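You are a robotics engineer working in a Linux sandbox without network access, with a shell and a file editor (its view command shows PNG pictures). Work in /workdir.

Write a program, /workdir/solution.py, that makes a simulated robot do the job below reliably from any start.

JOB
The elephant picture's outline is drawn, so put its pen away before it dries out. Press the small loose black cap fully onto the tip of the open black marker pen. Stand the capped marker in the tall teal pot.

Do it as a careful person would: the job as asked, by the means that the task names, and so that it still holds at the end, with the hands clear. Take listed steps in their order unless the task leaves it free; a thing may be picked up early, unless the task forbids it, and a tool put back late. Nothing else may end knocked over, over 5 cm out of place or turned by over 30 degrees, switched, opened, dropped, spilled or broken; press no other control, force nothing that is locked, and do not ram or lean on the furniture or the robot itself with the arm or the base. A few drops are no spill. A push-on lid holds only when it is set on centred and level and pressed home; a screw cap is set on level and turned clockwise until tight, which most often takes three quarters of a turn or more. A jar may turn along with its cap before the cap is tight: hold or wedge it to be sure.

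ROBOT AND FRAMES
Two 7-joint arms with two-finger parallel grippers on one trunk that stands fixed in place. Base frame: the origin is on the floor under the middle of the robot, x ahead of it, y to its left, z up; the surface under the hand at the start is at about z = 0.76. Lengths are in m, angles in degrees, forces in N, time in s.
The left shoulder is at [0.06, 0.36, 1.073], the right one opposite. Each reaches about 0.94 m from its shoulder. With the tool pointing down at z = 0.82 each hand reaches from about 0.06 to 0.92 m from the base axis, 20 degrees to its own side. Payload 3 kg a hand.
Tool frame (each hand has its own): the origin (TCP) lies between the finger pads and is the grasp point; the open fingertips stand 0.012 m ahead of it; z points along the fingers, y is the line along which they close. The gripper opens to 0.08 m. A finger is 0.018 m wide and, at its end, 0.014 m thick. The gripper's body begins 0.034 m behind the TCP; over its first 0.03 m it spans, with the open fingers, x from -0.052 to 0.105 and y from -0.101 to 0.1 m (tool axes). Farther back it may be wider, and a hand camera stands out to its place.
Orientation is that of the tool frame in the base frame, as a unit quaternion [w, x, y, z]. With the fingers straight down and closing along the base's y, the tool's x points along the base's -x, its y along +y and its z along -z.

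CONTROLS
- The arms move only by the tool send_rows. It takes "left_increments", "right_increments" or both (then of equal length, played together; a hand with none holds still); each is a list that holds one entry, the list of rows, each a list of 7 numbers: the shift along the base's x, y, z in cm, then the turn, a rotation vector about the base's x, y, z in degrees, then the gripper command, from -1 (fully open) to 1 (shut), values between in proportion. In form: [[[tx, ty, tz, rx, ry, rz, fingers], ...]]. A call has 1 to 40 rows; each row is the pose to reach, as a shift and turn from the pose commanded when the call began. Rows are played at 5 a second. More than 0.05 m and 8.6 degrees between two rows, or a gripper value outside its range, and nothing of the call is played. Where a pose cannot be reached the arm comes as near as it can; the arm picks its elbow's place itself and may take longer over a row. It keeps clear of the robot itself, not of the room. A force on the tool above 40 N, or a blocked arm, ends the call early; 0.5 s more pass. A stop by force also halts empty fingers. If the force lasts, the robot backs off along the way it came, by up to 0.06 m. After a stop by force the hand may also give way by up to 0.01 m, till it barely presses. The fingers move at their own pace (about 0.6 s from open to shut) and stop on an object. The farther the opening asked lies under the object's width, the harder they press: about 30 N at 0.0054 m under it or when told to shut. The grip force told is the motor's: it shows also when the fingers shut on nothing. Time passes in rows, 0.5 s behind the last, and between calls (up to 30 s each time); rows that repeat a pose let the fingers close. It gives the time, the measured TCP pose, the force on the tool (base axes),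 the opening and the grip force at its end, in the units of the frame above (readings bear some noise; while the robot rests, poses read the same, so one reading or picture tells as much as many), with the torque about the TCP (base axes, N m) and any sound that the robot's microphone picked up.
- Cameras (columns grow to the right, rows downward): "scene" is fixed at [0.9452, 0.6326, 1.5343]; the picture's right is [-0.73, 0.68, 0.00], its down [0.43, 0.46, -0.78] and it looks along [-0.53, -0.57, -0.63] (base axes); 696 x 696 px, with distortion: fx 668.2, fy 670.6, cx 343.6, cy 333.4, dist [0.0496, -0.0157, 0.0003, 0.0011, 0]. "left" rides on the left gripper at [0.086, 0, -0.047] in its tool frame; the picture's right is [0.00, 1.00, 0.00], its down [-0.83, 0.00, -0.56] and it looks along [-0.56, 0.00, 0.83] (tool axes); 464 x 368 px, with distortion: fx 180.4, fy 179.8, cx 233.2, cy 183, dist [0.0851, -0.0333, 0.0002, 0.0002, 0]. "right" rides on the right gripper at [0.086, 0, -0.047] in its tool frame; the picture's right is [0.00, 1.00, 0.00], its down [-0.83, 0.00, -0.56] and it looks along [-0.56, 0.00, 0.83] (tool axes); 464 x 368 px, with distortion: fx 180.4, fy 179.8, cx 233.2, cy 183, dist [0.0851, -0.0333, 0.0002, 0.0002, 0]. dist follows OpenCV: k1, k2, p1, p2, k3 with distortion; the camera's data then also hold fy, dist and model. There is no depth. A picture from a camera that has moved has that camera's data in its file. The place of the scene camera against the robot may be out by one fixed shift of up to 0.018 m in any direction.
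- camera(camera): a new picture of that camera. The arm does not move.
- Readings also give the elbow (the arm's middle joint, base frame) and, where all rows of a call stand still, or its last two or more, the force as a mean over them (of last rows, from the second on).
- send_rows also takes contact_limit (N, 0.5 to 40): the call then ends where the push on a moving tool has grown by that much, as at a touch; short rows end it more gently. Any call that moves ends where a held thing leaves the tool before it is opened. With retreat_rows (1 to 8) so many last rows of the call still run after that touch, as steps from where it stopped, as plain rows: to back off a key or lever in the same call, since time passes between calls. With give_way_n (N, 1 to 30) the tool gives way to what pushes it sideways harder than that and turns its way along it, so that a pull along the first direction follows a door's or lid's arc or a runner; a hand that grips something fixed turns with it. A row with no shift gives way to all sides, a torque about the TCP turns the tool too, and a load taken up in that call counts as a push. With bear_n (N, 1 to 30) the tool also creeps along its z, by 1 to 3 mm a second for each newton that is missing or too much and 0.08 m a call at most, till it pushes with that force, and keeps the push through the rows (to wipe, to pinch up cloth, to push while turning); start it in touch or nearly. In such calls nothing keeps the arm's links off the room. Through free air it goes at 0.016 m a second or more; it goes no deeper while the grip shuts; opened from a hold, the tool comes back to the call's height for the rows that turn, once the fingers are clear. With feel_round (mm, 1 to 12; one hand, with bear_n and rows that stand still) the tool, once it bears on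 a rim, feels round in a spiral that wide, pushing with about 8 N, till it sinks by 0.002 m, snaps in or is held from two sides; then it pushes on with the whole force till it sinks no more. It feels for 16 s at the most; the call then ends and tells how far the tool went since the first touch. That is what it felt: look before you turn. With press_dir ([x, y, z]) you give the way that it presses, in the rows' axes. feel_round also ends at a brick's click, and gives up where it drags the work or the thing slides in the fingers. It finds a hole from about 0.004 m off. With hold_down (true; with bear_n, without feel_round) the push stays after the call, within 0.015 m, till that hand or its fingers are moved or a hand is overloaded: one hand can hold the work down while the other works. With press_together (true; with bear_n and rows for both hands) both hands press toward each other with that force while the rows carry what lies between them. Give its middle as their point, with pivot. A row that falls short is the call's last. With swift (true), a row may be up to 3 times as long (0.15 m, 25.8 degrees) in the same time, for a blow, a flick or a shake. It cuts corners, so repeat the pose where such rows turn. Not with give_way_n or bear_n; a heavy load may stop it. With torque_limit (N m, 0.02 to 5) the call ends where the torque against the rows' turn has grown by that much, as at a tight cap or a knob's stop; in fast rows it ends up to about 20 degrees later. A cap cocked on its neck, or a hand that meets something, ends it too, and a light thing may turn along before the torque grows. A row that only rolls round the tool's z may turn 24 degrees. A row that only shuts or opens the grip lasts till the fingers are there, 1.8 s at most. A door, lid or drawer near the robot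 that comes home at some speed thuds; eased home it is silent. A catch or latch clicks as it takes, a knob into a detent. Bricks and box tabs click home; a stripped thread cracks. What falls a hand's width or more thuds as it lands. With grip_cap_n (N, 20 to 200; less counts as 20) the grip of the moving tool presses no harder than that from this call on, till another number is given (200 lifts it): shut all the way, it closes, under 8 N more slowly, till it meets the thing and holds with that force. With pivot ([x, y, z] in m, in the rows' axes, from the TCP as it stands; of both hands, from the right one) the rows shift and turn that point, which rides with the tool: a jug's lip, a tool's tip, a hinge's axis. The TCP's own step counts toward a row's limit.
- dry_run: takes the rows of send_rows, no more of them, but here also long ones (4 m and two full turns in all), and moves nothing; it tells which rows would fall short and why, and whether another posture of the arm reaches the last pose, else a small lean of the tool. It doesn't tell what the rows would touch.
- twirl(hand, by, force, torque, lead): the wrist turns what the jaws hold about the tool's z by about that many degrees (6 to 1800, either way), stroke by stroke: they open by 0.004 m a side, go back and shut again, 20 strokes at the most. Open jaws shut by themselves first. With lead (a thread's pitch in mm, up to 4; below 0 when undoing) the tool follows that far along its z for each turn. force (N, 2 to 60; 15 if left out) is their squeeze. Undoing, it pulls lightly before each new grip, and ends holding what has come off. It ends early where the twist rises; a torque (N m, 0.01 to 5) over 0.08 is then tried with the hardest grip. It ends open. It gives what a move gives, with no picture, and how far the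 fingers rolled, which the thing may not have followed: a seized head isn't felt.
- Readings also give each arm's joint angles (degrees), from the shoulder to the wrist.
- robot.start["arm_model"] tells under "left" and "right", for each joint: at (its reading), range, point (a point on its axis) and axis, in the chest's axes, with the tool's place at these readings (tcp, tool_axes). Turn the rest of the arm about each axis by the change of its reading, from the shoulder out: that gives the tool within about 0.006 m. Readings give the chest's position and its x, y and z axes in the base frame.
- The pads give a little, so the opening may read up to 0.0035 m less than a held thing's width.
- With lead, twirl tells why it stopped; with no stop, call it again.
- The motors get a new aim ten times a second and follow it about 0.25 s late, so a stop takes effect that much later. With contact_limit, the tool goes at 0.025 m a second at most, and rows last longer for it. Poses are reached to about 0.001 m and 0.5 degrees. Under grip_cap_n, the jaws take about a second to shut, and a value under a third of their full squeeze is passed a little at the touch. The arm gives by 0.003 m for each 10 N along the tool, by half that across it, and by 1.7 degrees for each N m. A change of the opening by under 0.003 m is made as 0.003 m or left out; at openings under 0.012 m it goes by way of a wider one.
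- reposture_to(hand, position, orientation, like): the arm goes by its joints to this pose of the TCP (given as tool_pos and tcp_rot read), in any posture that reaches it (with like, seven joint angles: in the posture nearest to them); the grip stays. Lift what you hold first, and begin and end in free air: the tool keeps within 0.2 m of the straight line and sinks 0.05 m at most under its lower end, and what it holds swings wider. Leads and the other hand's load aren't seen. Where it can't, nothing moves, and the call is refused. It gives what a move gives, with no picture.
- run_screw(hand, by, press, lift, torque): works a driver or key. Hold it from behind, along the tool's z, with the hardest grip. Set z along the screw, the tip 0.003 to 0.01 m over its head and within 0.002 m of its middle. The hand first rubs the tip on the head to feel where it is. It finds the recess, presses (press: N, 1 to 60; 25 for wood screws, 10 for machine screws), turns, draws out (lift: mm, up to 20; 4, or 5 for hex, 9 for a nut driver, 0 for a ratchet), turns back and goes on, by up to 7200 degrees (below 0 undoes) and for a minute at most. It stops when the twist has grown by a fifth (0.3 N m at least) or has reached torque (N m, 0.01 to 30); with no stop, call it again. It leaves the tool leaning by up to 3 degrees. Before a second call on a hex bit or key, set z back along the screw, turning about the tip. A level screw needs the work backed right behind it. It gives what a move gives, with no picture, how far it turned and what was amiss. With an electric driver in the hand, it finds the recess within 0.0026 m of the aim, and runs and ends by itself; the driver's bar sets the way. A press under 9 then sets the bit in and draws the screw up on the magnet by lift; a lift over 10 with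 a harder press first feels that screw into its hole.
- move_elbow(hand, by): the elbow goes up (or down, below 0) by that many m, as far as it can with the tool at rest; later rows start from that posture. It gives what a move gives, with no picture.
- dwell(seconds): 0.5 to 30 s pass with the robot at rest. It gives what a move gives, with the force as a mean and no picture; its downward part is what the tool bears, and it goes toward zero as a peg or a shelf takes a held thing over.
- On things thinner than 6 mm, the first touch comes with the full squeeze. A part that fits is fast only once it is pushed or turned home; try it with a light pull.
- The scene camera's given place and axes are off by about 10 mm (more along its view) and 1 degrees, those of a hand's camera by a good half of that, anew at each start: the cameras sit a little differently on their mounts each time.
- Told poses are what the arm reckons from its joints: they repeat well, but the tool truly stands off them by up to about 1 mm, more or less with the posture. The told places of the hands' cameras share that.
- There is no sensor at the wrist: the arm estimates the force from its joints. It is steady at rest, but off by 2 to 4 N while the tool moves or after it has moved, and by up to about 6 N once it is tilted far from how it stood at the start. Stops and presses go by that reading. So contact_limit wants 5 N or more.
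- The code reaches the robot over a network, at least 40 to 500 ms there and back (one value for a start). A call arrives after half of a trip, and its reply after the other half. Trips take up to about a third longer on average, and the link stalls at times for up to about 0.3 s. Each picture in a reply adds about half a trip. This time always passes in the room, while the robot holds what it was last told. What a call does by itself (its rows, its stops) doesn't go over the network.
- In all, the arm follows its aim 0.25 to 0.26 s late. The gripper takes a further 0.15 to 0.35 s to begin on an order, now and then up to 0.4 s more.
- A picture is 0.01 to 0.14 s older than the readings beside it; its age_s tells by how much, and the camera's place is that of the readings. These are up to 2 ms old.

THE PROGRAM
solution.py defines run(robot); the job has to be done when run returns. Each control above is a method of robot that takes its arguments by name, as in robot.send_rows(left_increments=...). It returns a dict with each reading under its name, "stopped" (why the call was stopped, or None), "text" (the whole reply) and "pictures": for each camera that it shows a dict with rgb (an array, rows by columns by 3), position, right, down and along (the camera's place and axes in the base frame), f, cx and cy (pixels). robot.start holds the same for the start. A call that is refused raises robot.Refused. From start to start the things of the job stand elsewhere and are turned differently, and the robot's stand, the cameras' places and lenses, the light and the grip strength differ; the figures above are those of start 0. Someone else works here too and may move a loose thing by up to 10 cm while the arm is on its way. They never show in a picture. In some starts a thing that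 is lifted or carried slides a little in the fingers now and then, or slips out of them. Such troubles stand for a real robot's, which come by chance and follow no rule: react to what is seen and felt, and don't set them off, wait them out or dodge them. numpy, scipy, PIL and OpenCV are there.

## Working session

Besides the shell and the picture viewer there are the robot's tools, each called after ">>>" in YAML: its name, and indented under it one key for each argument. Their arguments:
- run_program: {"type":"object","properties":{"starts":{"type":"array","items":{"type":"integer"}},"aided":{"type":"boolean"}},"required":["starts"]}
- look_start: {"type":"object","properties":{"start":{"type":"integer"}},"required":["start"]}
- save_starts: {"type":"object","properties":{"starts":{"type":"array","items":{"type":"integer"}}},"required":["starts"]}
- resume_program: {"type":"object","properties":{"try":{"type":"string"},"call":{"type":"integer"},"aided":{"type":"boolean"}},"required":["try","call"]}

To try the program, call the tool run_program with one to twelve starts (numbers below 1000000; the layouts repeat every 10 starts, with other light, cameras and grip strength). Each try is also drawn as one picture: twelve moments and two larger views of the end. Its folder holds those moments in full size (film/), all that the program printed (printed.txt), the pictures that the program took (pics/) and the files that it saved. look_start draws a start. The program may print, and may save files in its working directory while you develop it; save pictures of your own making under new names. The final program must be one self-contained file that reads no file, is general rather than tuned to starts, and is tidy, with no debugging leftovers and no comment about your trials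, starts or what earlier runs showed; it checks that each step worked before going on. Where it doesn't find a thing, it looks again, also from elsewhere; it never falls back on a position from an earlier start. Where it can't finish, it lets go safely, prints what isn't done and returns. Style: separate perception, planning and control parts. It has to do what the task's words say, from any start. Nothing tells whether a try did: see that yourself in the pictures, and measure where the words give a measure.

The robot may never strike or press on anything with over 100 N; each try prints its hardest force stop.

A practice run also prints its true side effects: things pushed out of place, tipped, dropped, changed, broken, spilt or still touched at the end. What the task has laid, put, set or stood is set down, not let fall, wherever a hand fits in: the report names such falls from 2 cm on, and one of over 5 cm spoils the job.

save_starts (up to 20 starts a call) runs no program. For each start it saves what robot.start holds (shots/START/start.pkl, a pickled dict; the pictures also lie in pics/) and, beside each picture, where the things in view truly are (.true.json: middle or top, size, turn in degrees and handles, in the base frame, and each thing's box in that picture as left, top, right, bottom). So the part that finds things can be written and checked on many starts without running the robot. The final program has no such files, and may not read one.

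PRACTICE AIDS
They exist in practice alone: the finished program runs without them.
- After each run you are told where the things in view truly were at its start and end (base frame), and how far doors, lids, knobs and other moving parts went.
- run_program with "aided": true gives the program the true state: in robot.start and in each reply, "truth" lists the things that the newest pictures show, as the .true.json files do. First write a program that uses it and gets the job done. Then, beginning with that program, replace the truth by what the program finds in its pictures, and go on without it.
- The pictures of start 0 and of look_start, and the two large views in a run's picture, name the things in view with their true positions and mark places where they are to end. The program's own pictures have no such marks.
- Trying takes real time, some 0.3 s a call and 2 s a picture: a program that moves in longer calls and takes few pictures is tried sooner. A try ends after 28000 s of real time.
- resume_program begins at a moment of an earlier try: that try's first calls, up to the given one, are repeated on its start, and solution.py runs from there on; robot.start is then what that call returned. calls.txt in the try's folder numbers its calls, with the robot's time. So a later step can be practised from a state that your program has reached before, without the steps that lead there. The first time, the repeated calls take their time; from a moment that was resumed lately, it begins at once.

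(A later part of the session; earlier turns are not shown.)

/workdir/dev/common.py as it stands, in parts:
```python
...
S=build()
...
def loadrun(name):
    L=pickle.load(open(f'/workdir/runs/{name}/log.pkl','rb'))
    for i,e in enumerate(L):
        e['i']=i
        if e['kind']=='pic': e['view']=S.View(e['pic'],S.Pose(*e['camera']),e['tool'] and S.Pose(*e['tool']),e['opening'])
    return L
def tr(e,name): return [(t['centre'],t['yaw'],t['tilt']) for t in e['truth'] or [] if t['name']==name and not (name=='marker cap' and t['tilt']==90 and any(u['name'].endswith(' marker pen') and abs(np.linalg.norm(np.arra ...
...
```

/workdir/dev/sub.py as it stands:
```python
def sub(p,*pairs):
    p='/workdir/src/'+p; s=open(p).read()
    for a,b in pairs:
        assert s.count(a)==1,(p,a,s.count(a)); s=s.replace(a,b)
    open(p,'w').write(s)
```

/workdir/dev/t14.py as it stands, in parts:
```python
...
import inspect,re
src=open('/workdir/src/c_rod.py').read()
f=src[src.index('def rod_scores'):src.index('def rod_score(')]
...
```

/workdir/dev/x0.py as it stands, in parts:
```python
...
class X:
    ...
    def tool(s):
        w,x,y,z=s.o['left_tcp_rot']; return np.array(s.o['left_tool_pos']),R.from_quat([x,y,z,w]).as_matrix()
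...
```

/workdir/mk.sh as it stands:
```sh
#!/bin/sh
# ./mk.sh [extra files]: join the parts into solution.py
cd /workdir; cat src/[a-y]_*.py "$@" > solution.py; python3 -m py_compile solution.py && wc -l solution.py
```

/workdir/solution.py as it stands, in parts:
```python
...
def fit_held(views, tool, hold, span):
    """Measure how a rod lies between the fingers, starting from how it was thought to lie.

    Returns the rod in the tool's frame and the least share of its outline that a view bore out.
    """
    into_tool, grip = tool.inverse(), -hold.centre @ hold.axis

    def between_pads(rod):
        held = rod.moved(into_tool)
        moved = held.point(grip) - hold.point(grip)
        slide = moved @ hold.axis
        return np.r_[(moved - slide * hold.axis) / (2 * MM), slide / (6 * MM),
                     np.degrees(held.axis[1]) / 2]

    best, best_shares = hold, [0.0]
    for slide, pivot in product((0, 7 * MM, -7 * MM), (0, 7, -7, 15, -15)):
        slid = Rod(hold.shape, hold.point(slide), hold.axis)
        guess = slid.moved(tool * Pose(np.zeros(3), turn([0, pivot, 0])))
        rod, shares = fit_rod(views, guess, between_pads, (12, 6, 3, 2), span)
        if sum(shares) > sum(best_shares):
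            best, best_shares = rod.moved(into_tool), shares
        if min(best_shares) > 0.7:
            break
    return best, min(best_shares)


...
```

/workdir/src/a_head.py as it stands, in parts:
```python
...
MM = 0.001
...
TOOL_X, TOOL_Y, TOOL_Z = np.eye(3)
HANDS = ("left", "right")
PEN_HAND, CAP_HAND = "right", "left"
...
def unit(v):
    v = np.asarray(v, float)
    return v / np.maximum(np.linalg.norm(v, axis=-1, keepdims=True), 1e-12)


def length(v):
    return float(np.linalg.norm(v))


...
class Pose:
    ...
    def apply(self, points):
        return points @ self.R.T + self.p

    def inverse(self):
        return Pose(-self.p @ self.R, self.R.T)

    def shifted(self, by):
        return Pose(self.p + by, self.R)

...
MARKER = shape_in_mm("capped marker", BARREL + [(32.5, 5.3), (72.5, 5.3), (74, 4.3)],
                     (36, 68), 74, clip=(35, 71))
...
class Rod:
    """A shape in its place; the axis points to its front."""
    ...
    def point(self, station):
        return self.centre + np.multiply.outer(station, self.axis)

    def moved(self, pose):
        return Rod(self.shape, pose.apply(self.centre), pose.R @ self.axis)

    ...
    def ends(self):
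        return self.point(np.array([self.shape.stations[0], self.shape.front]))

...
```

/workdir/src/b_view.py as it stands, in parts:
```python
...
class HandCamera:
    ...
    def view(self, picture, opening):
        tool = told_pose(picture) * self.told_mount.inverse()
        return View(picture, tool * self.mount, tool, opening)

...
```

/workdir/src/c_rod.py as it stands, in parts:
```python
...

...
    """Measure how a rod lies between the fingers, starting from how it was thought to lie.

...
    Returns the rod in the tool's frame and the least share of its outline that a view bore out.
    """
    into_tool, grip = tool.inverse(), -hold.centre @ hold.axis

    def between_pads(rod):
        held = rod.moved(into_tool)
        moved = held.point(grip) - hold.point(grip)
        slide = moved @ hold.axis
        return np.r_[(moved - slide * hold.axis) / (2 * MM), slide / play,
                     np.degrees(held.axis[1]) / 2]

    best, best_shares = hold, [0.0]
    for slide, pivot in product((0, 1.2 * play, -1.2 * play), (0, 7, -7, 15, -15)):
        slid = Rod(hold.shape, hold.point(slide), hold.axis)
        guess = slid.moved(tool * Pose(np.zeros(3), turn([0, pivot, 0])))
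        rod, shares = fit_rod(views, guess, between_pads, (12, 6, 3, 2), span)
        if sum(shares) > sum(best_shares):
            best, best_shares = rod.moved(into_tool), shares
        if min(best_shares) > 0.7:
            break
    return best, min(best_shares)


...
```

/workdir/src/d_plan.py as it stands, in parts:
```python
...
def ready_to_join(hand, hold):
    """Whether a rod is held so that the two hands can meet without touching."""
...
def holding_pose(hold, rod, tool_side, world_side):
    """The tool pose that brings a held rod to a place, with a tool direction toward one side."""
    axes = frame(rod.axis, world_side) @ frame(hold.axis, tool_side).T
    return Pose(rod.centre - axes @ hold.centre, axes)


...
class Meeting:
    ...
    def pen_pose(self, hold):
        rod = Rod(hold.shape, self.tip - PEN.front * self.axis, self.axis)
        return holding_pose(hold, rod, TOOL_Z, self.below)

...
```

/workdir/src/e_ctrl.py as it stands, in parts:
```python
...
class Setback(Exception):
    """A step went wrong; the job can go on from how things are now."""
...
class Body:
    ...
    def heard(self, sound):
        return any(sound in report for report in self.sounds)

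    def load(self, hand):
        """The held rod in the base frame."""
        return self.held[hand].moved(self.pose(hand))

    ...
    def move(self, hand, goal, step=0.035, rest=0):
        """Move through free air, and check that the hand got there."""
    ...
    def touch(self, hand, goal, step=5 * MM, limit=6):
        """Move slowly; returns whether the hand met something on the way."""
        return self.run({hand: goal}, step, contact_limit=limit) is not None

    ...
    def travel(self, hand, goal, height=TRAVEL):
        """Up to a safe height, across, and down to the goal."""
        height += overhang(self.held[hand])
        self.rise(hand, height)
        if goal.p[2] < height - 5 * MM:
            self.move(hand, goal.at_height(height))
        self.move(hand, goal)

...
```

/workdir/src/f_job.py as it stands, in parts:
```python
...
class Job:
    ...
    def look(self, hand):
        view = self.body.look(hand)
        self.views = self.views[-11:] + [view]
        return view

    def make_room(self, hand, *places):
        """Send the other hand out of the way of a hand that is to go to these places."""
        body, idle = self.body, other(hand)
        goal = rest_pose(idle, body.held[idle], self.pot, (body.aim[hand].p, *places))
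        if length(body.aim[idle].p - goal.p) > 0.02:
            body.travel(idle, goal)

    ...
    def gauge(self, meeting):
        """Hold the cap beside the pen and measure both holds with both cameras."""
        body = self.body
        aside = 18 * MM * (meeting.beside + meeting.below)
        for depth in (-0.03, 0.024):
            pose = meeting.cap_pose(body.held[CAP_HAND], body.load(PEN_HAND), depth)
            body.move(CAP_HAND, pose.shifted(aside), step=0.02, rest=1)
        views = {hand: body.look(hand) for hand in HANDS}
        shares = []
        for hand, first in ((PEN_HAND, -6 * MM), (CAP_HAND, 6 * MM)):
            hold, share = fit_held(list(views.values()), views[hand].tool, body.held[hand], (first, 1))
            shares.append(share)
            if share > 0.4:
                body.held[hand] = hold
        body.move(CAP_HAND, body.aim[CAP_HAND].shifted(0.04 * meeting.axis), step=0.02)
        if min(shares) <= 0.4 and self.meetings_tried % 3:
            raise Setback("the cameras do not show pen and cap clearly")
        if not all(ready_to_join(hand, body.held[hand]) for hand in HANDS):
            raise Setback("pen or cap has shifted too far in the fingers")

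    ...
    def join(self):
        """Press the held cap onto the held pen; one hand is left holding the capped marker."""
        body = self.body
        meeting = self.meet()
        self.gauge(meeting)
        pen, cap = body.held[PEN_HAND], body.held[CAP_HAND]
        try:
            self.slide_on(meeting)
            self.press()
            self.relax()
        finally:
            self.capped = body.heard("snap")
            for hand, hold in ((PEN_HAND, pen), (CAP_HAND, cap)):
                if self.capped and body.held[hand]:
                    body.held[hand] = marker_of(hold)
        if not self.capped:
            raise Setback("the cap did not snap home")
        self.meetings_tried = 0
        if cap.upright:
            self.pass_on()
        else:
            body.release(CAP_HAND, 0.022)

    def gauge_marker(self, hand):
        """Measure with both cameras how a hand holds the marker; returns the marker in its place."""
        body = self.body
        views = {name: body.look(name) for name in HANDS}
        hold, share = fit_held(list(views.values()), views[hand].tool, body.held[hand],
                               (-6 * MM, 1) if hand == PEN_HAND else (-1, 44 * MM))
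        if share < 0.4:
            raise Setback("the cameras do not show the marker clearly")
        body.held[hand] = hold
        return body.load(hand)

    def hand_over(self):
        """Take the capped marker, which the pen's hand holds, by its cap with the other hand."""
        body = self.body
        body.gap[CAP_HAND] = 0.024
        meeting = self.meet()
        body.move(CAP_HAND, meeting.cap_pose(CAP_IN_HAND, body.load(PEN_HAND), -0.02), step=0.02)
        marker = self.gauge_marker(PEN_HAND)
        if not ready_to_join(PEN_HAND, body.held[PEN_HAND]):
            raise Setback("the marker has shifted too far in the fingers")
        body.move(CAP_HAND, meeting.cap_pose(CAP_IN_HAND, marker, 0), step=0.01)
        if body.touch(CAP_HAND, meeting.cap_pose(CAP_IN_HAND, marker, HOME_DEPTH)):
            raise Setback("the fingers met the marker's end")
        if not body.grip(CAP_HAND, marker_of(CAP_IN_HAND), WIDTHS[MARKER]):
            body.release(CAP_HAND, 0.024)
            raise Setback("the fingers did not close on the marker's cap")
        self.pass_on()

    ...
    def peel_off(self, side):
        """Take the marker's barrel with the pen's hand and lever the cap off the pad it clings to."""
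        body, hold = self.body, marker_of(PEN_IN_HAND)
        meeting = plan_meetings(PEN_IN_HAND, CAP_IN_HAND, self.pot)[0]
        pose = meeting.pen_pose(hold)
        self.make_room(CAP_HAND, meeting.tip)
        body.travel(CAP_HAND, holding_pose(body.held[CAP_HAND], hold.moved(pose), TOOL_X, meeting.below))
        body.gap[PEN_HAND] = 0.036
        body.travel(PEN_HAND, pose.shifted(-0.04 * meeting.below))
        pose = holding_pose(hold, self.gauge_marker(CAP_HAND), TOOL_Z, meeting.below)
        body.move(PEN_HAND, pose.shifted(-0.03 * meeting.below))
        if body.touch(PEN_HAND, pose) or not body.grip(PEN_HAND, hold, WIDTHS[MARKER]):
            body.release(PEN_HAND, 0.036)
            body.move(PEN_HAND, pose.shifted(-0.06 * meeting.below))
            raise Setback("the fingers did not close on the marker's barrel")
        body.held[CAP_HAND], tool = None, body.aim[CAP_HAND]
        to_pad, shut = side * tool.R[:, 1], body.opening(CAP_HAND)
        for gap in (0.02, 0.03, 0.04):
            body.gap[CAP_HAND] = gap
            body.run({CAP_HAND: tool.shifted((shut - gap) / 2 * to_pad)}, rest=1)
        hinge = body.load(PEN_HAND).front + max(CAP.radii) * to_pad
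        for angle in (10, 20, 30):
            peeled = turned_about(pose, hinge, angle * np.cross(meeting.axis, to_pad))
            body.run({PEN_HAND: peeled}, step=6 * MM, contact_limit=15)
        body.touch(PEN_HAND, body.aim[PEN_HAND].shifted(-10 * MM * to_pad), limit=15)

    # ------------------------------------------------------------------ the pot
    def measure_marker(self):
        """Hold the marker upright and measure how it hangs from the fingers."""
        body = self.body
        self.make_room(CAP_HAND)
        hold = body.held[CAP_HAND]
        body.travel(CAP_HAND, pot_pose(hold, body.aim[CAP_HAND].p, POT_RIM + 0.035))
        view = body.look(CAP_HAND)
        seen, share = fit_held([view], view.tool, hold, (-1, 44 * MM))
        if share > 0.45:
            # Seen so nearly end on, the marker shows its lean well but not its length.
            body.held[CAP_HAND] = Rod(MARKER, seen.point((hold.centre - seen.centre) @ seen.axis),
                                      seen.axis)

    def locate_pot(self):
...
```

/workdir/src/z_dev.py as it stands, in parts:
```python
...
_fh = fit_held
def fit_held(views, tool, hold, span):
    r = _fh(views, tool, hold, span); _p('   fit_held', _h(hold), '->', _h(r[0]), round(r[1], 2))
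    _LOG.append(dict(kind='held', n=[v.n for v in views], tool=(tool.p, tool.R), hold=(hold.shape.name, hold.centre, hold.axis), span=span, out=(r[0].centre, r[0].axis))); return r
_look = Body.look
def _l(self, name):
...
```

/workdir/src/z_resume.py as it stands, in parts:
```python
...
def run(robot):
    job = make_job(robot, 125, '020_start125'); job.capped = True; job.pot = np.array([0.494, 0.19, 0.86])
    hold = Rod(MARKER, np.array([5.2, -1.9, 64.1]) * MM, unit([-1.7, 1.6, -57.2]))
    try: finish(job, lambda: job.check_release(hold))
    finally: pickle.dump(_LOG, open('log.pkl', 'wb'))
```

```bash
cd /workdir && d=$(ls -d runs/*_start125 | tail -1); echo $d; cut -c1-260 $d/dev.txt | sed 's/array//g' | head -60
```

```text
runs/034_start125
/workdir/runs/034_start125
   fit_held capped marker [ 5.2 12.7 64.1] ax [ -1.7   1.6 -57.2] -> capped marker [ 4.9 11.4 64. ] ax [ -1.2   2.1 -57.2] 0.98
   fit_held capped marker [  5.2 -16.4  64.1] ax [ -1.7   1.6 -57.2] -> capped marker [-18.1 -14.7  62.1] ax [ 19.4  -0.7 -53.9] 0.18
      ['right'] [ 0.7 -0.3 -1.1] [-1.7 -0.2 -0.4] 0.0107 0.0406 [('pen', ([-1.2, -1.5, 64. ])), ('cap', ([ 0.5, -0.8, 11.1]))] [([ 14.1, 651.5, 132.7])] 0
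      ['left'] [-0.3 -0.3 -2.5] [-1.2 -1.1 -0.9] 0.0107 0.0406 [('pen', ([-0.7, -1.2, 63.4])), ('cap', ([ 0.7, -0.5, 11.5]))] [([ 12.8, 651.4,  65.2])] 0
      ['left'] [-2.1 -0.1  1. ] [-0.8 -1.5 -1. ] 0.0107 0.0406 [('pen', ([-0.6, -2. , 64.5])), ('cap', ([-0.3, -0.8, 11.9]))] [([-114. ,  286.9,   51.4])] 0
      ['left'] [0.  0.7 0. ] [-0.9 -1.4 -1.2] 0.0107 0.0406 [('pen', ([-0.6, -0.7, 63.6])), ('cap', ([ 0.3, -0.2, 10.4]))] [([-113.8,  288.5,  105.3])] 0
      ['right'] [-0.4  3.   0.1] [-0.1 -0.9  0.2] 0.0107 0.0365 [('pen', ([-0.8, -0.6, 64.4])), ('cap', ([ 0.2, -0.1, 11.3]))] [([21.9,  1.8, 36.7])] 0
   fit_held capped marker [ 5.2 -1.9 64.1] ax [ -1.7   1.6 -57.2] -> capped marker [-4.9  0.1 51.9] ax [  4.2   0.9 -57.1] 0.47
      ['right'] [-1.1  2.7  0.1] [-0.1 -0.8  0.3] 0.0107 0.0365 [('pen', ([ 0. , -1. , 64.1])), ('cap', ([ 0.4,  0.2, 11.5]))] [([13.2, -1.2, 38.1])] 0
      ['right'] [-0.8  2.2 -0.2] [-3.4 -1.4  0.9] 0.0107 0.0365 [('pen', ([-0.6, -0.3, 64.4])), ('cap', ([ 0.4,  0.2, 11.3]))] [([10.3, -0.3,  8.4])] 0
      ['right'] [-0.5  2.2 -0.1] [-3.2 -1.7  1.2] 0.0107 0.0096 [('pen', ([-0.7, -0.5, 64.3])), ('cap', ([ 0.3,  0. , 11.2]))] [([9.5, 0.1, 7.8])] 0
      ['left'] [0.2 1.2 0. ] [-4.1 -1.5  0.2] 0.0209 0.0096 [('pen', ([-0.5,  3.7, 64. ])), ('cap', ([ 0.4,  4.4, 10.9]))] [([9.4, 0.1, 7.8])] 0
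      ['left'] [-0.3  1.4 -0.5] [-4.9 -2.   0.4] 0.0299 0.0096 [('pen', ([-0.4,  8.8, 63.7])), ('cap', ([ 0.5,  9.5, 10.6]))] [([10. , -0. ,  7.9])] 0
      ['left'] [ 0.4  0.6 -0.2] [-2.8 -1.7  0.3] 0.0403 0.0096 [('pen', ([-0.3, 13.5, 63.8])), ('cap', ([ 0.1, 14.9, 11.2]))] [([10. , -0.2,  7.9])] 0
      ['right'] [-2.  -1.5  3.2] [ 3.7  1.3 -0.4] 0.0394 0.0096 [('pen', ([-0.8,  1.9, 61.8])), ('cap', ([ 0.3, 11.4, 10.1]))] [([9.6, 0.1, 7.2])] 0
      ['right'] [-3.5 -1.2  1.2] [ 3.4  3.5 -0.6] 0.0391 0.0096 [('pen', ([ -0.2, -10.3,  58. ])), ('cap', ([0.1, 8.4, 8.6]))] [([9.4, 0.3, 8.2])] 0
      ['right'] [-5.  -1.9  1.9] [ 4.7  2.4 -2. ] 0.0389 0.0099 [('pen', ([ -0.6, -22.6,  49.6])), ('cap', ([0.3, 6. , 5.4]))] [([9.9, 0.5, 7.9])] 1
      ['right'] [-1.9  0.7  1.1] [-0.4 -0.2 -1.3] 0.0403 0.0096 [('pen', ([  0. , -36.9,  49.3])), ('cap', ([ 0.9, -9.5,  5.1]))] [([10. , -0.2,  8.1])] 0
   NOTE the marker clung to a finger
      ['left'] [-1.8  1.4  1.3] [-1.4 -0.8 -0.4] 0.04 0.0096 [('pen', ([ -8. , -84.6, 127.1])), ('cap', ([ -6.1, -57.2,  82. ]))] [([ 9.4, -0.4,  7.5])] 0
[205.8] > hand_over
[205.8] > meet
   fit_held capped marker [22.  0.  3.] ax [57.3  0.   0. ] -> capped marker [ 8.2  0.  13.7] ax [57.1 -0.5  4.3] 0.78
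[217.3] ! hand_over: the marker has shifted too far in the fingers
   NOTE the marker has shifted too far in the fingers
      ['left'] [-0.9  0.7  1.1] [-1.5 -0.1  0.2] 0.0241 0.0096 [('pen', ([  1.2,  -3.4, 219.3])), ('cap', ([  0.5,  -7.7, 166.1]))] [([ 8.6,  0.4, 13.7])] 0
   call 235.0 ['right'] dict_keys(['contact_limit']) stopped in row 4 (right hand): the force on the tool changed by as much as was asked; the  [] [([ 628.8, -197.4,  782.2])]
[238.6] > inspect capped marker [ 620.  -200.   765.3]
   pot 0.0 [344.  40.]
   pot 0.0 [344.  40.]
[246.5] < inspect capped marker [ 612.3 -201.7  765.2] ax [54.8 16.7  0.1]
[246.5] > hover
[263.2] ! hover: the capped marker is no longer where it was
   NOTE the capped marker is no longer where it was
[263.2] > inspect capped marker [ 612.3 -201.7  765.2]
   pot 0.0 [344.  40.]
   pot 0.0 [344.  40.]
[271.6] < inspect capped marker [ 612.1 -201.5  765.2] ax [54.8 16.7  0.1]
[271.6] > hover
[288.2] < hover ('right', 'capped marker [ 619.9 -200.5  766.7] ax [-55.1 -15.6  -0. ]', 'yaw', -164)
[288.2] > pick right
   call 292.7 ['right'] dict_keys(['contact_limit']) stopped in row 9 (right hand): the force on the tool changed by as much as was asked; the  [] [([ 641.1, -194.5,  777.5])]
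   call 294.9 ['right'] dict_keys(['contact_limit']) stopped in row 4 (right hand): the force on the tool changed by as much as was asked; the  [] [([ 641.2, -194.7,  777.5])]
[299.5] < pick [('capped marker [22.  -0.  12.3] ax [57.3 -0.   0.2]', 0.0096)]
[299.5] > hand_over
[299.5] > meet
   fit_held capped marker [22.  -0.  12.3] ax [57.3 -0.   0.2] -> capped marker [22.2 -0.1 11.4] ax [57.1 -0.4  4.3] 0.8
[319.9] > pass_on
[323.1] > stand_in_pot
[323.1] > measure_marker
   fit_held capped marker [ 0.  0. 62.] ax [ -0.   -0.  -57.3] -> capped marker [ 2.8  1.4 52.2] ax [ -0.9  -0.4 -57.3] 0.89
[330.8] < measure_marker capped marker [ 2.9  1.4 61.9] ax [ -0.9  -0.4 -57.3]
[330.8] > locate_pot
   call 332.8 ['left'] dict_keys([]) stopped in row 4 (left hand): the held thing left the tool; the commanded pose is now the  ['heard: thud'] [([ 572.6,  -63.3, 1023.1])]
[332.8] ! locate_pot: the capped marker slipped out of the fingers
[332.8] ! stand_in_pot: the capped marker slipped out of the fingers
   NOTE the capped marker slipped out of the fingers
[332.8] > inspect capped marker [573.4 -60.8 961.1]
   pot 0.07 [500.  46.]
```

```bash
cd /workdir/dev && python3 - <<'E'
from sub import sub
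sub('c_rod.py',
('''def fit_held(views, tool, hold, span):
    """Measure how a rod lies between the fingers, starting from how it was thought to lie.

    Returns''','''def fit_held(views, tool, hold, span, play=6 * MM):
    """Measure how a rod lies between the fingers, starting from how it was thought to lie.

    Only the span of stations is looked at; play is how far the rod may have slid lengthwise.
    Returns'''),
('slide / (6 * MM),','slide / play,'),
('product((0, 7 * MM, -7 * MM), (0, 7, -7, 15, -15))','product((0, 1.2 * play, -1.2 * play), (0, 7, -7, 15, -15))'))
E
python3 - <<'E'
from common import *
np.set_printoptions(precision=1)
for r in sorted(glob.glob('/workdir/runs/020_*'))+['/workdir/runs/034_start125']:
    L=loadrun(r.split('/')[-1])
    for e in L:
        if e['kind']=='held' and e['span'][0]==-1 and len(e['n'])==1:
            v=L[e['n'][0]]['view']; hold=S.Rod(S.MARKER,*e['hold'][1:])
            out=[]
            for play in (1e-3,0.3e-3):
                h,sh=S.fit_held([v],v.tool,hold,e['span'],play); out+= [h.centre*1000,h.ends[0]*1000,round(sh,2)]
            t=tr(L[e['n'][0]],'marker pen')
            print(r[-12:],'was',hold.centre*1000,hold.ends[0]*1000,*out,[v.tool.inverse().apply(np.array(a[0]))*1000 for a in t])
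E
```

```text
020_start120 was [-0.6  0.1 60.2] [ -0.5   0.3 125.7] [ 0.7  0.1 59.8] [ -0.4   0.4 125.3] 1.0 [ 0.6  0.1 60.1] [ -0.6   0.4 125.6] 1.0 []
020_start121 was [-1.   0.2 61.7] [ -1.9   0.7 127.2] [ 0.9 -0.6 61.4] [ -0.5  -1.4 126.8] 1.0 [ 0.8 -0.6 61.7] [ -0.7  -1.4 127.2] 1.0 []
020_start122 was [-0.7 -0.1 61.9] [ -1.3  -0.1 127.4] [ 1.4 -0.2 61.5] [  0.2  -0.3 127. ] 1.0 [ 1.4 -0.2 61.8] [  0.   -0.3 127.3] 1.0 []
020_start123 was [ 0.  0. 62.] [  0.    0.  127.5] [ 2.4 -1.  61.6] [  2.   -0.6 127.1] 1.0 [ 2.3 -1.  62. ] [  1.9  -0.6 127.5] 1.0 []
020_start124 was [ 0.  0. 62.] [  0.    0.  127.5] [ 1.9  0.9 61.5] [  0.3   0.8 127. ] 0.99 [ 1.8  0.9 61.9] [  0.1   0.8 127.4] 0.99 []
020_start125 was [ 0.8 -2.4 64.2] [  0.9  -3.6 129.7] [ 2.6 -1.8 63.8] [  1.5  -3.6 129.3] 1.0 [ 2.5 -1.8 64.2] [  1.4  -3.6 129.7] 1.0 []
020_start126 was [-7.9 -0.2 62.2] [-13.1  -0.2 127.5] [-2.7 -0.5 62.1] [ -5.   -1.1 127.5] 1.0 [-2.8 -0.5 62.5] [ -5.2  -1.1 127.9] 1.0 []
020_start127 was [ 0.  0. 62.] [  0.    0.  127.5] [ 0.1  0.  61.8] [ -1.6   0.2 127.2] 1.0 [ 0.  0. 62.] [ -1.7   0.2 127.4] 1.0 []
020_start128 was [-0.2 -0.1 61.5] [  0.    0.3 127. ] [ 1.5 -0.2 61.1] [  0.4  -0.3 126.6] 1.0 [ 1.4 -0.2 61.5] [  0.3  -0.3 127. ] 1.0 []
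020_start129 was [ 1.2 -0.1 61.1] [  1.5  -0.  126.6] [-0.2 -0.4 60.9] [ -2.6  -0.5 126.3] 0.99 [-0.3 -0.4 61. ] [ -2.7  -0.5 126.5] 0.98 []
034_start125 was [ 0.  0. 62.] [  0.    0.  127.5] [ 0.8  1.4 61.6] [ -0.6   1.9 127.1] 0.96 [ 0.7  1.4 62. ] [ -0.8   1.9 127.4] 0.94 [array([-1.2,  2.1, 62.3])]
034_start125 was [ 0.  0. 62.] [  0.    0.  127.5] [ 0.7 -0.5 62.1] [  1.9  -0.1 127.6] 0.81 [ 0.7 -0.5 62. ] [  2.   -0.1 127.5] 0.8 [array([ 1.5,  0.6, 62.2])]
```

```bash
cd /workdir/dev && python3 - <<'E'
from sub import sub
sub('f_job.py',
('''    def gauge_marker(self, hand):
        """Measure with both cameras how a hand holds the marker; returns the marker in its place."""
        body = self.body
        views = {name: body.look(name) for name in HANDS}
        hold, share = fit_held(list(views.values()), views[hand].tool, body.held[hand],
                               (-6 * MM, 1) if hand == PEN_HAND else (-1, 44 * MM))
        if share < 0.4:
            raise Setback("the cameras do not show the marker clearly")
        body.held[hand] = hold
        return body.load(hand)

''',''),
('''        marker = self.gauge_marker(PEN_HAND)
        if not ready_to_join(PEN_HAND, body.held[PEN_HAND]):
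            raise Setback("the marker has shifted too far in the fingers")
''','''        views = {hand: body.look(hand) for hand in HANDS}
        hold, share = fit_held(list(views.values()), views[PEN_HAND].tool, body.held[PEN_HAND],
                               (-6 * MM, 1))
        if share < 0.4:
            raise Setback("the cameras do not show the marker clearly")
        body.held[PEN_HAND] = hold
        if not ready_to_join(PEN_HAND, hold):
            raise Setback("the marker has shifted too far in the fingers")
        marker = body.load(PEN_HAND)
'''),
('''        pose = meeting.pen_pose(hold)
        self.make_room(CAP_HAND, meeting.tip)
        body.travel(CAP_HAND, holding_pose(body.held[CAP_HAND], hold.moved(pose), TOOL_X, meeting.below))
        body.gap[PEN_HAND] = 0.036
        body.travel(PEN_HAND, pose.shifted(-0.04 * meeting.below))
        pose = holding_pose(hold, self.gauge_marker(CAP_HAND), TOOL_Z, meeting.below)
        body.move(PEN_HAND, pose.shifted(-0.03 * meeting.below))
''','''        marker = hold.moved(meeting.pen_pose(hold))
        self.make_room(CAP_HAND, meeting.tip)
        body.travel(CAP_HAND, holding_pose(body.held[CAP_HAND], marker, TOOL_X, meeting.below))
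        pose = holding_pose(hold, body.load(CAP_HAND), TOOL_Z, meeting.below)
        body.gap[PEN_HAND] = 0.036
        body.travel(PEN_HAND, pose.shifted(-0.04 * meeting.below))
'''),
('''        body.touch(PEN_HAND, body.aim[PEN_HAND].shifted(-10 * MM * to_pad), limit=15)
''','''        body.touch(PEN_HAND, body.aim[PEN_HAND].shifted(-12 * MM * to_pad), limit=20)
'''),
('''        seen, share = fit_held([view], view.tool, hold, (-1, 44 * MM))
        if share > 0.45:
            # Seen so nearly end on, the marker shows its lean well but not its length.
            body.held[CAP_HAND] = Rod(MARKER, seen.point((hold.centre - seen.centre) @ seen.axis),
                                      seen.axis)
''','''        # Seen so nearly end on, the marker shows its lean well but not how far it has slid.
        seen, share = fit_held([view], view.tool, hold, (-1, 44 * MM), play=MM)
        if share > 0.45:
            body.held[CAP_HAND] = seen
'''),
('''            self.capped = body.heard("snap")
''','''            self.capped = body.heard("snap") and not body.heard("pop")
'''))
sub('z_dev.py',('def fit_held(views, tool, hold, span):\n    r = _fh(views, tool, hold, span);','def fit_held(views, tool, hold, span, **k):\n    r = _fh(views, tool, hold, span, **k);'))
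sub('z_resume.py',("np.array([5.2, -1.9, 64.1]) * MM, unit([-1.7, 1.6, -57.2])","np.array([2.6, -1.8, 63.8]) * MM, unit([-1.1, -1.8, 65.5]) * -1"))
E
cd /workdir; ./mk.sh src/z_dev.py src/z_resume.py; grep -n "def peel_off" -A30 src/f_job.py
```

```text
1922 solution.py
343:    def peel_off(self, side):
344-        """Take the marker's barrel with the pen's hand and lever the cap off the pad it clings to."""
345-        body, hold = self.body, marker_of(PEN_IN_HAND)
346-        meeting = plan_meetings(PEN_IN_HAND, CAP_IN_HAND, self.pot)[0]
347-        marker = hold.moved(meeting.pen_pose(hold))
348-        self.make_room(CAP_HAND, meeting.tip)
349-        body.travel(CAP_HAND, holding_pose(body.held[CAP_HAND], marker, TOOL_X, meeting.below))
350-        pose = holding_pose(hold, body.load(CAP_HAND), TOOL_Z, meeting.below)
351-        body.gap[PEN_HAND] = 0.036
352-        body.travel(PEN_HAND, pose.shifted(-0.04 * meeting.below))
353-        if body.touch(PEN_HAND, pose) or not body.grip(PEN_HAND, hold, WIDTHS[MARKER]):
354-            body.release(PEN_HAND, 0.036)
355-            body.move(PEN_HAND, pose.shifted(-0.06 * meeting.below))
356-            raise Setback("the fingers did not close on the marker's barrel")
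357-        body.held[CAP_HAND], tool = None, body.aim[CAP_HAND]
358-        to_pad, shut = side * tool.R[:, 1], body.opening(CAP_HAND)
359-        for gap in (0.02, 0.03, 0.04):
360-            body.gap[CAP_HAND] = gap
361-            body.run({CAP_HAND: tool.shifted((shut - gap) / 2 * to_pad)}, rest=1)
362-        hinge = body.load(PEN_HAND).front + max(CAP.radii) * to_pad
363-        for angle in (10, 20, 30):
364-            peeled = turned_about(pose, hinge, angle * np.cross(meeting.axis, to_pad))
365-            body.run({PEN_HAND: peeled}, step=6 * MM, contact_limit=15)
366-        body.touch(PEN_HAND, body.aim[PEN_HAND].shifted(-12 * MM * to_pad), limit=20)
367-
368-    # ------------------------------------------------------------------ the pot
369-
370-    def measure_marker(self):
371-        """Hold the marker upright and measure how it hangs from the fingers."""
372-        body = self.body
373-        self.make_room(CAP_HAND)
```

>>> resume_program:
  try: "020_start125"
  call: 90
  aided: true

```text
start 125: the program ran to its end; ended at 268 s after 68 calls; force stops 0; side effects: none; picture: runs/035_start125/film.png
truly, at the start (base frame, m): marker pen middle [0.743, -0.08, 0.765], turned 75.0 degrees; brush pot middle [0.495, 0.188, 0.81], turned 116.0 degrees; blank board middle [0.68, 0.36, 0.762], turned -97.0 degrees; stick-on mirror middle [0.632, 0.118, 0.762], turned -90.0 degrees; stick-on mirror middle [0.659, 0.124, 0.762], turned -90.0 degrees; backing card middle [0.65, 0.1, 0.76], turned -78.0 degrees; stick-on mirror middle [0.641, 0.075, 0.762], turned -90.0 degrees; stick-on mirror middle [0.668, 0.081, 0.762], turned -90.0 degrees; marker cap middle [0.642, 0.484, 0.766], turned 85.0 degrees; blue marker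 pen middle [0.695, 0.48, 0.766], turned 85.0 degrees; marker cap middle [0.632, 0.51, 0.766], turned 92.0 degrees; red marker pen middle [0.685, 0.512, 0.766], turned 92.0 degrees; flower picture middle [0.825, 0.145, 0.762], turned -84.0 degrees; marker cap middle [0.57, -0.039, 0.781], turned -90.0 degrees; flat paintbrush middle [0.668, -0.304, 0.767], turned 45.0 degrees
truly, at the end (base frame, m): marker pen middle [0.504, 0.172, 0.83], turned -166.0 degrees; brush pot middle [0.495, 0.188, 0.81], turned 116.0 degrees; tape roll middle [0.63, -0.387, 0.763], turned 96.0 degrees; eraser middle [0.62, -0.5, 0.766], turned -65.0 degrees; marker cap middle [0.642, 0.484, 0.766], turned 85.0 degrees; marker cap middle [0.632, 0.51, 0.766], turned 92.0 degrees; marker cap middle [0.511, 0.158, 0.881], turned 51.0 degrees; blank board middle [0.68, 0.36, 0.762], turned -97.0 degrees; flat paintbrush middle [0.668, -0.304, 0.767], turned 45.0 degrees; blue marker pen middle [0.695, 0.48, 0.766], turned 85.0 degrees; red marker pen middle [0.685, 0.512, 0.766], turned 92.0 degrees; pencil middle [0.734, -0.392, 0.763], turned -14.0 degrees; mixing cup middle [0.75, -0.445, 0.776], turned -90.0 degrees; elephant picture middle [0.731, -0.221, 0.762], turned -107.0 degrees; dryer switch middle [0.776, -0.635, 0.81], slid to -0.0 (shut 0.0, open 0.016); rinsing glass middle [0.85, -0.455, 0.803], turned -90.0 degrees
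truly, parts that move: dryer switch slides from 0 (shut) to 16 (open) mm: -0 at the start, -0 to -0 on the way, -0 at the end
Trying again: the marker clung to a finger.
Done
```

```bash
cd /workdir && d=$(ls -d runs/*_start125 | tail -1); echo $d; cut -c1-230 $d/dev.txt | sed 's/array//g' | sed -n 8,50p
```

```text
runs/035_start125
      ['right'] [-1.5  3.6  0.4] [-0.7  0.   0.8] 0.0107 0.0365 [('pen', ([-0.4, -0.8, 64.8])), ('cap', ([ 0.6, -0.1, 11.1]))] [([21.1,  1.4, 39.4])] 0
      ['right'] [-1.4  3.6  0.6] [-1.4  0.4  0.5] 0.0107 0.0365 [('pen', ([ 0.1, -1.1, 64.2])), ('cap', ([ 0.1, -0.5, 11.4]))] [([20.8,  0.7,  0.7])] 0
      ['right'] [-1.7  0.8  0.6] [-0.5  2.3  0.5] 0.0107 0.0099 [('pen', ([-0.4, -1.6, 64.9])), ('cap', ([ 0. , -0.3, 11.7]))] [([20.9, -0.1, -0.5])] 0
      ['left'] [-1.8  2.1  1. ] [-2.3  0.8  0.2] 0.0206 0.0099 [('pen', ([-0.9,  3. , 63.9])), ('cap', ([ 0.1,  4.2, 11.5]))] [([21.6,  0.2, -1. ])] 0
      ['left'] [-1.9  1.  -0.1] [-2.6  0.9  0.1] 0.0293 0.0099 [('pen', ([-0.6,  7.4, 64.3])), ('cap', ([ 0.4,  8.8, 11.8]))] [([21.6,  0.1, -0.8])] 0
      ['left'] [-1.1 -1.1  1.1] [-2.   0.1  0.5] 0.0403 0.0099 [('pen', ([-0.7, 13. , 64.2])), ('cap', ([ 0.3, 14.3, 11.8]))] [([21.6,  0.2, -0.8])] 0
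      ['right'] [-1.7 -1.5 -0.3] [ 1.9  2.  -1.4] 0.0397 0.0099 [('pen', ([-0.2,  1.2, 62.1])), ('cap', ([ 0.3, 11.5, 10.3]))] [([21.3, -0.2, -0.3])] 0
      ['right'] [-2.1 -1.2  1.5] [ 1.7  1.6 -1.9] 0.0397 0.0099 [('pen', ([ -0.9, -11.1,  57. ])), ('cap', ([-0.2,  9. ,  7.9]))] [([21.8, -0.6, -1. ])] 0
      ['right'] [-2.2 -0.7  2.5] [ 1.5  2.2 -1.9] 0.0397 0.0099 [('pen', ([ -1.4, -21.6,  50.4])), ('cap', ([0.2, 6.2, 5.9]))] [([22. ,  0.1, -1.3])] 0
      ['right'] [-2.2  1.1  0.9] [ 0.7 -0.3  0.1] 0.0403 0.0099 [('pen', ([ -0.6, -35.8,  50.7])), ('cap', ([ 0.4, -7.8,  5.5]))] [([21.5,  0. , -0.2])] 0
   NOTE the marker clung to a finger
      ['left'] [-1.4  0.3 -0.1] [ 0.4 -0.3  0.3] 0.0403 0.0099 [('pen', ([ -2.8, -82. , 127.2])), ('cap', ([ -1.7, -54. ,  82. ]))] [([21.5,  0.2, -0.7])] 0
[202.5] > hand_over
[202.5] > meet
   fit_held capped marker [22.  0.  3.] ax [57.3  0.   0. ] -> capped marker [21.4 -0.6  2.8] ax [57.1 -0.1  5.3] 0.84
[222.2] > pass_on
[225.4] > stand_in_pot
[225.4] > measure_marker
   fit_held capped marker [ 0.  0. 62.] ax [ -0.   -0.  -57.3] -> capped marker [ 1.9  0.7 61.6] ax [  0.2   0.1 -57.3] 0.9
[234.1] < measure_marker capped marker [ 1.9  0.7 61.6] ax [  0.2   0.1 -57.3]
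[234.1] > locate_pot
   pot 0.85 [494. 188.]
[237.6] < locate_pot [494. 188. 860.]
   pot 0.87 [494. 190.]
   pot 0.83 [494. 190.]
   call 248.9 ['left'] dict_keys(['contact_limit']) stopped in row 15 (left hand): the force on the tool changed by as much as was asked; the  [] [([494.9, 187.7, 893.2])]
[256.1] > check_marker
   pot 0.8 [494. 190.]
   pot 0.81 [492. 188.]
   in_pot 2 True
[262.5] < check_marker True
```

```bash
cd /workdir && ./mk.sh src/z_dev.py && cat dev/sum.sh
```

```text
1886 solution.py
#!/bin/sh
# short view of runs' logs
for d in "$@"; do echo "== $d"; grep -E "! |fit_held|< slide_on|< press|< relax|bear_n|in_pot |heard|FAULT|NOTE|< inspect None" runs/$d/dev.txt | sed -e 's/dict_keys//; s/array//g; s/  */ /g' | cut -c1-170; done
```

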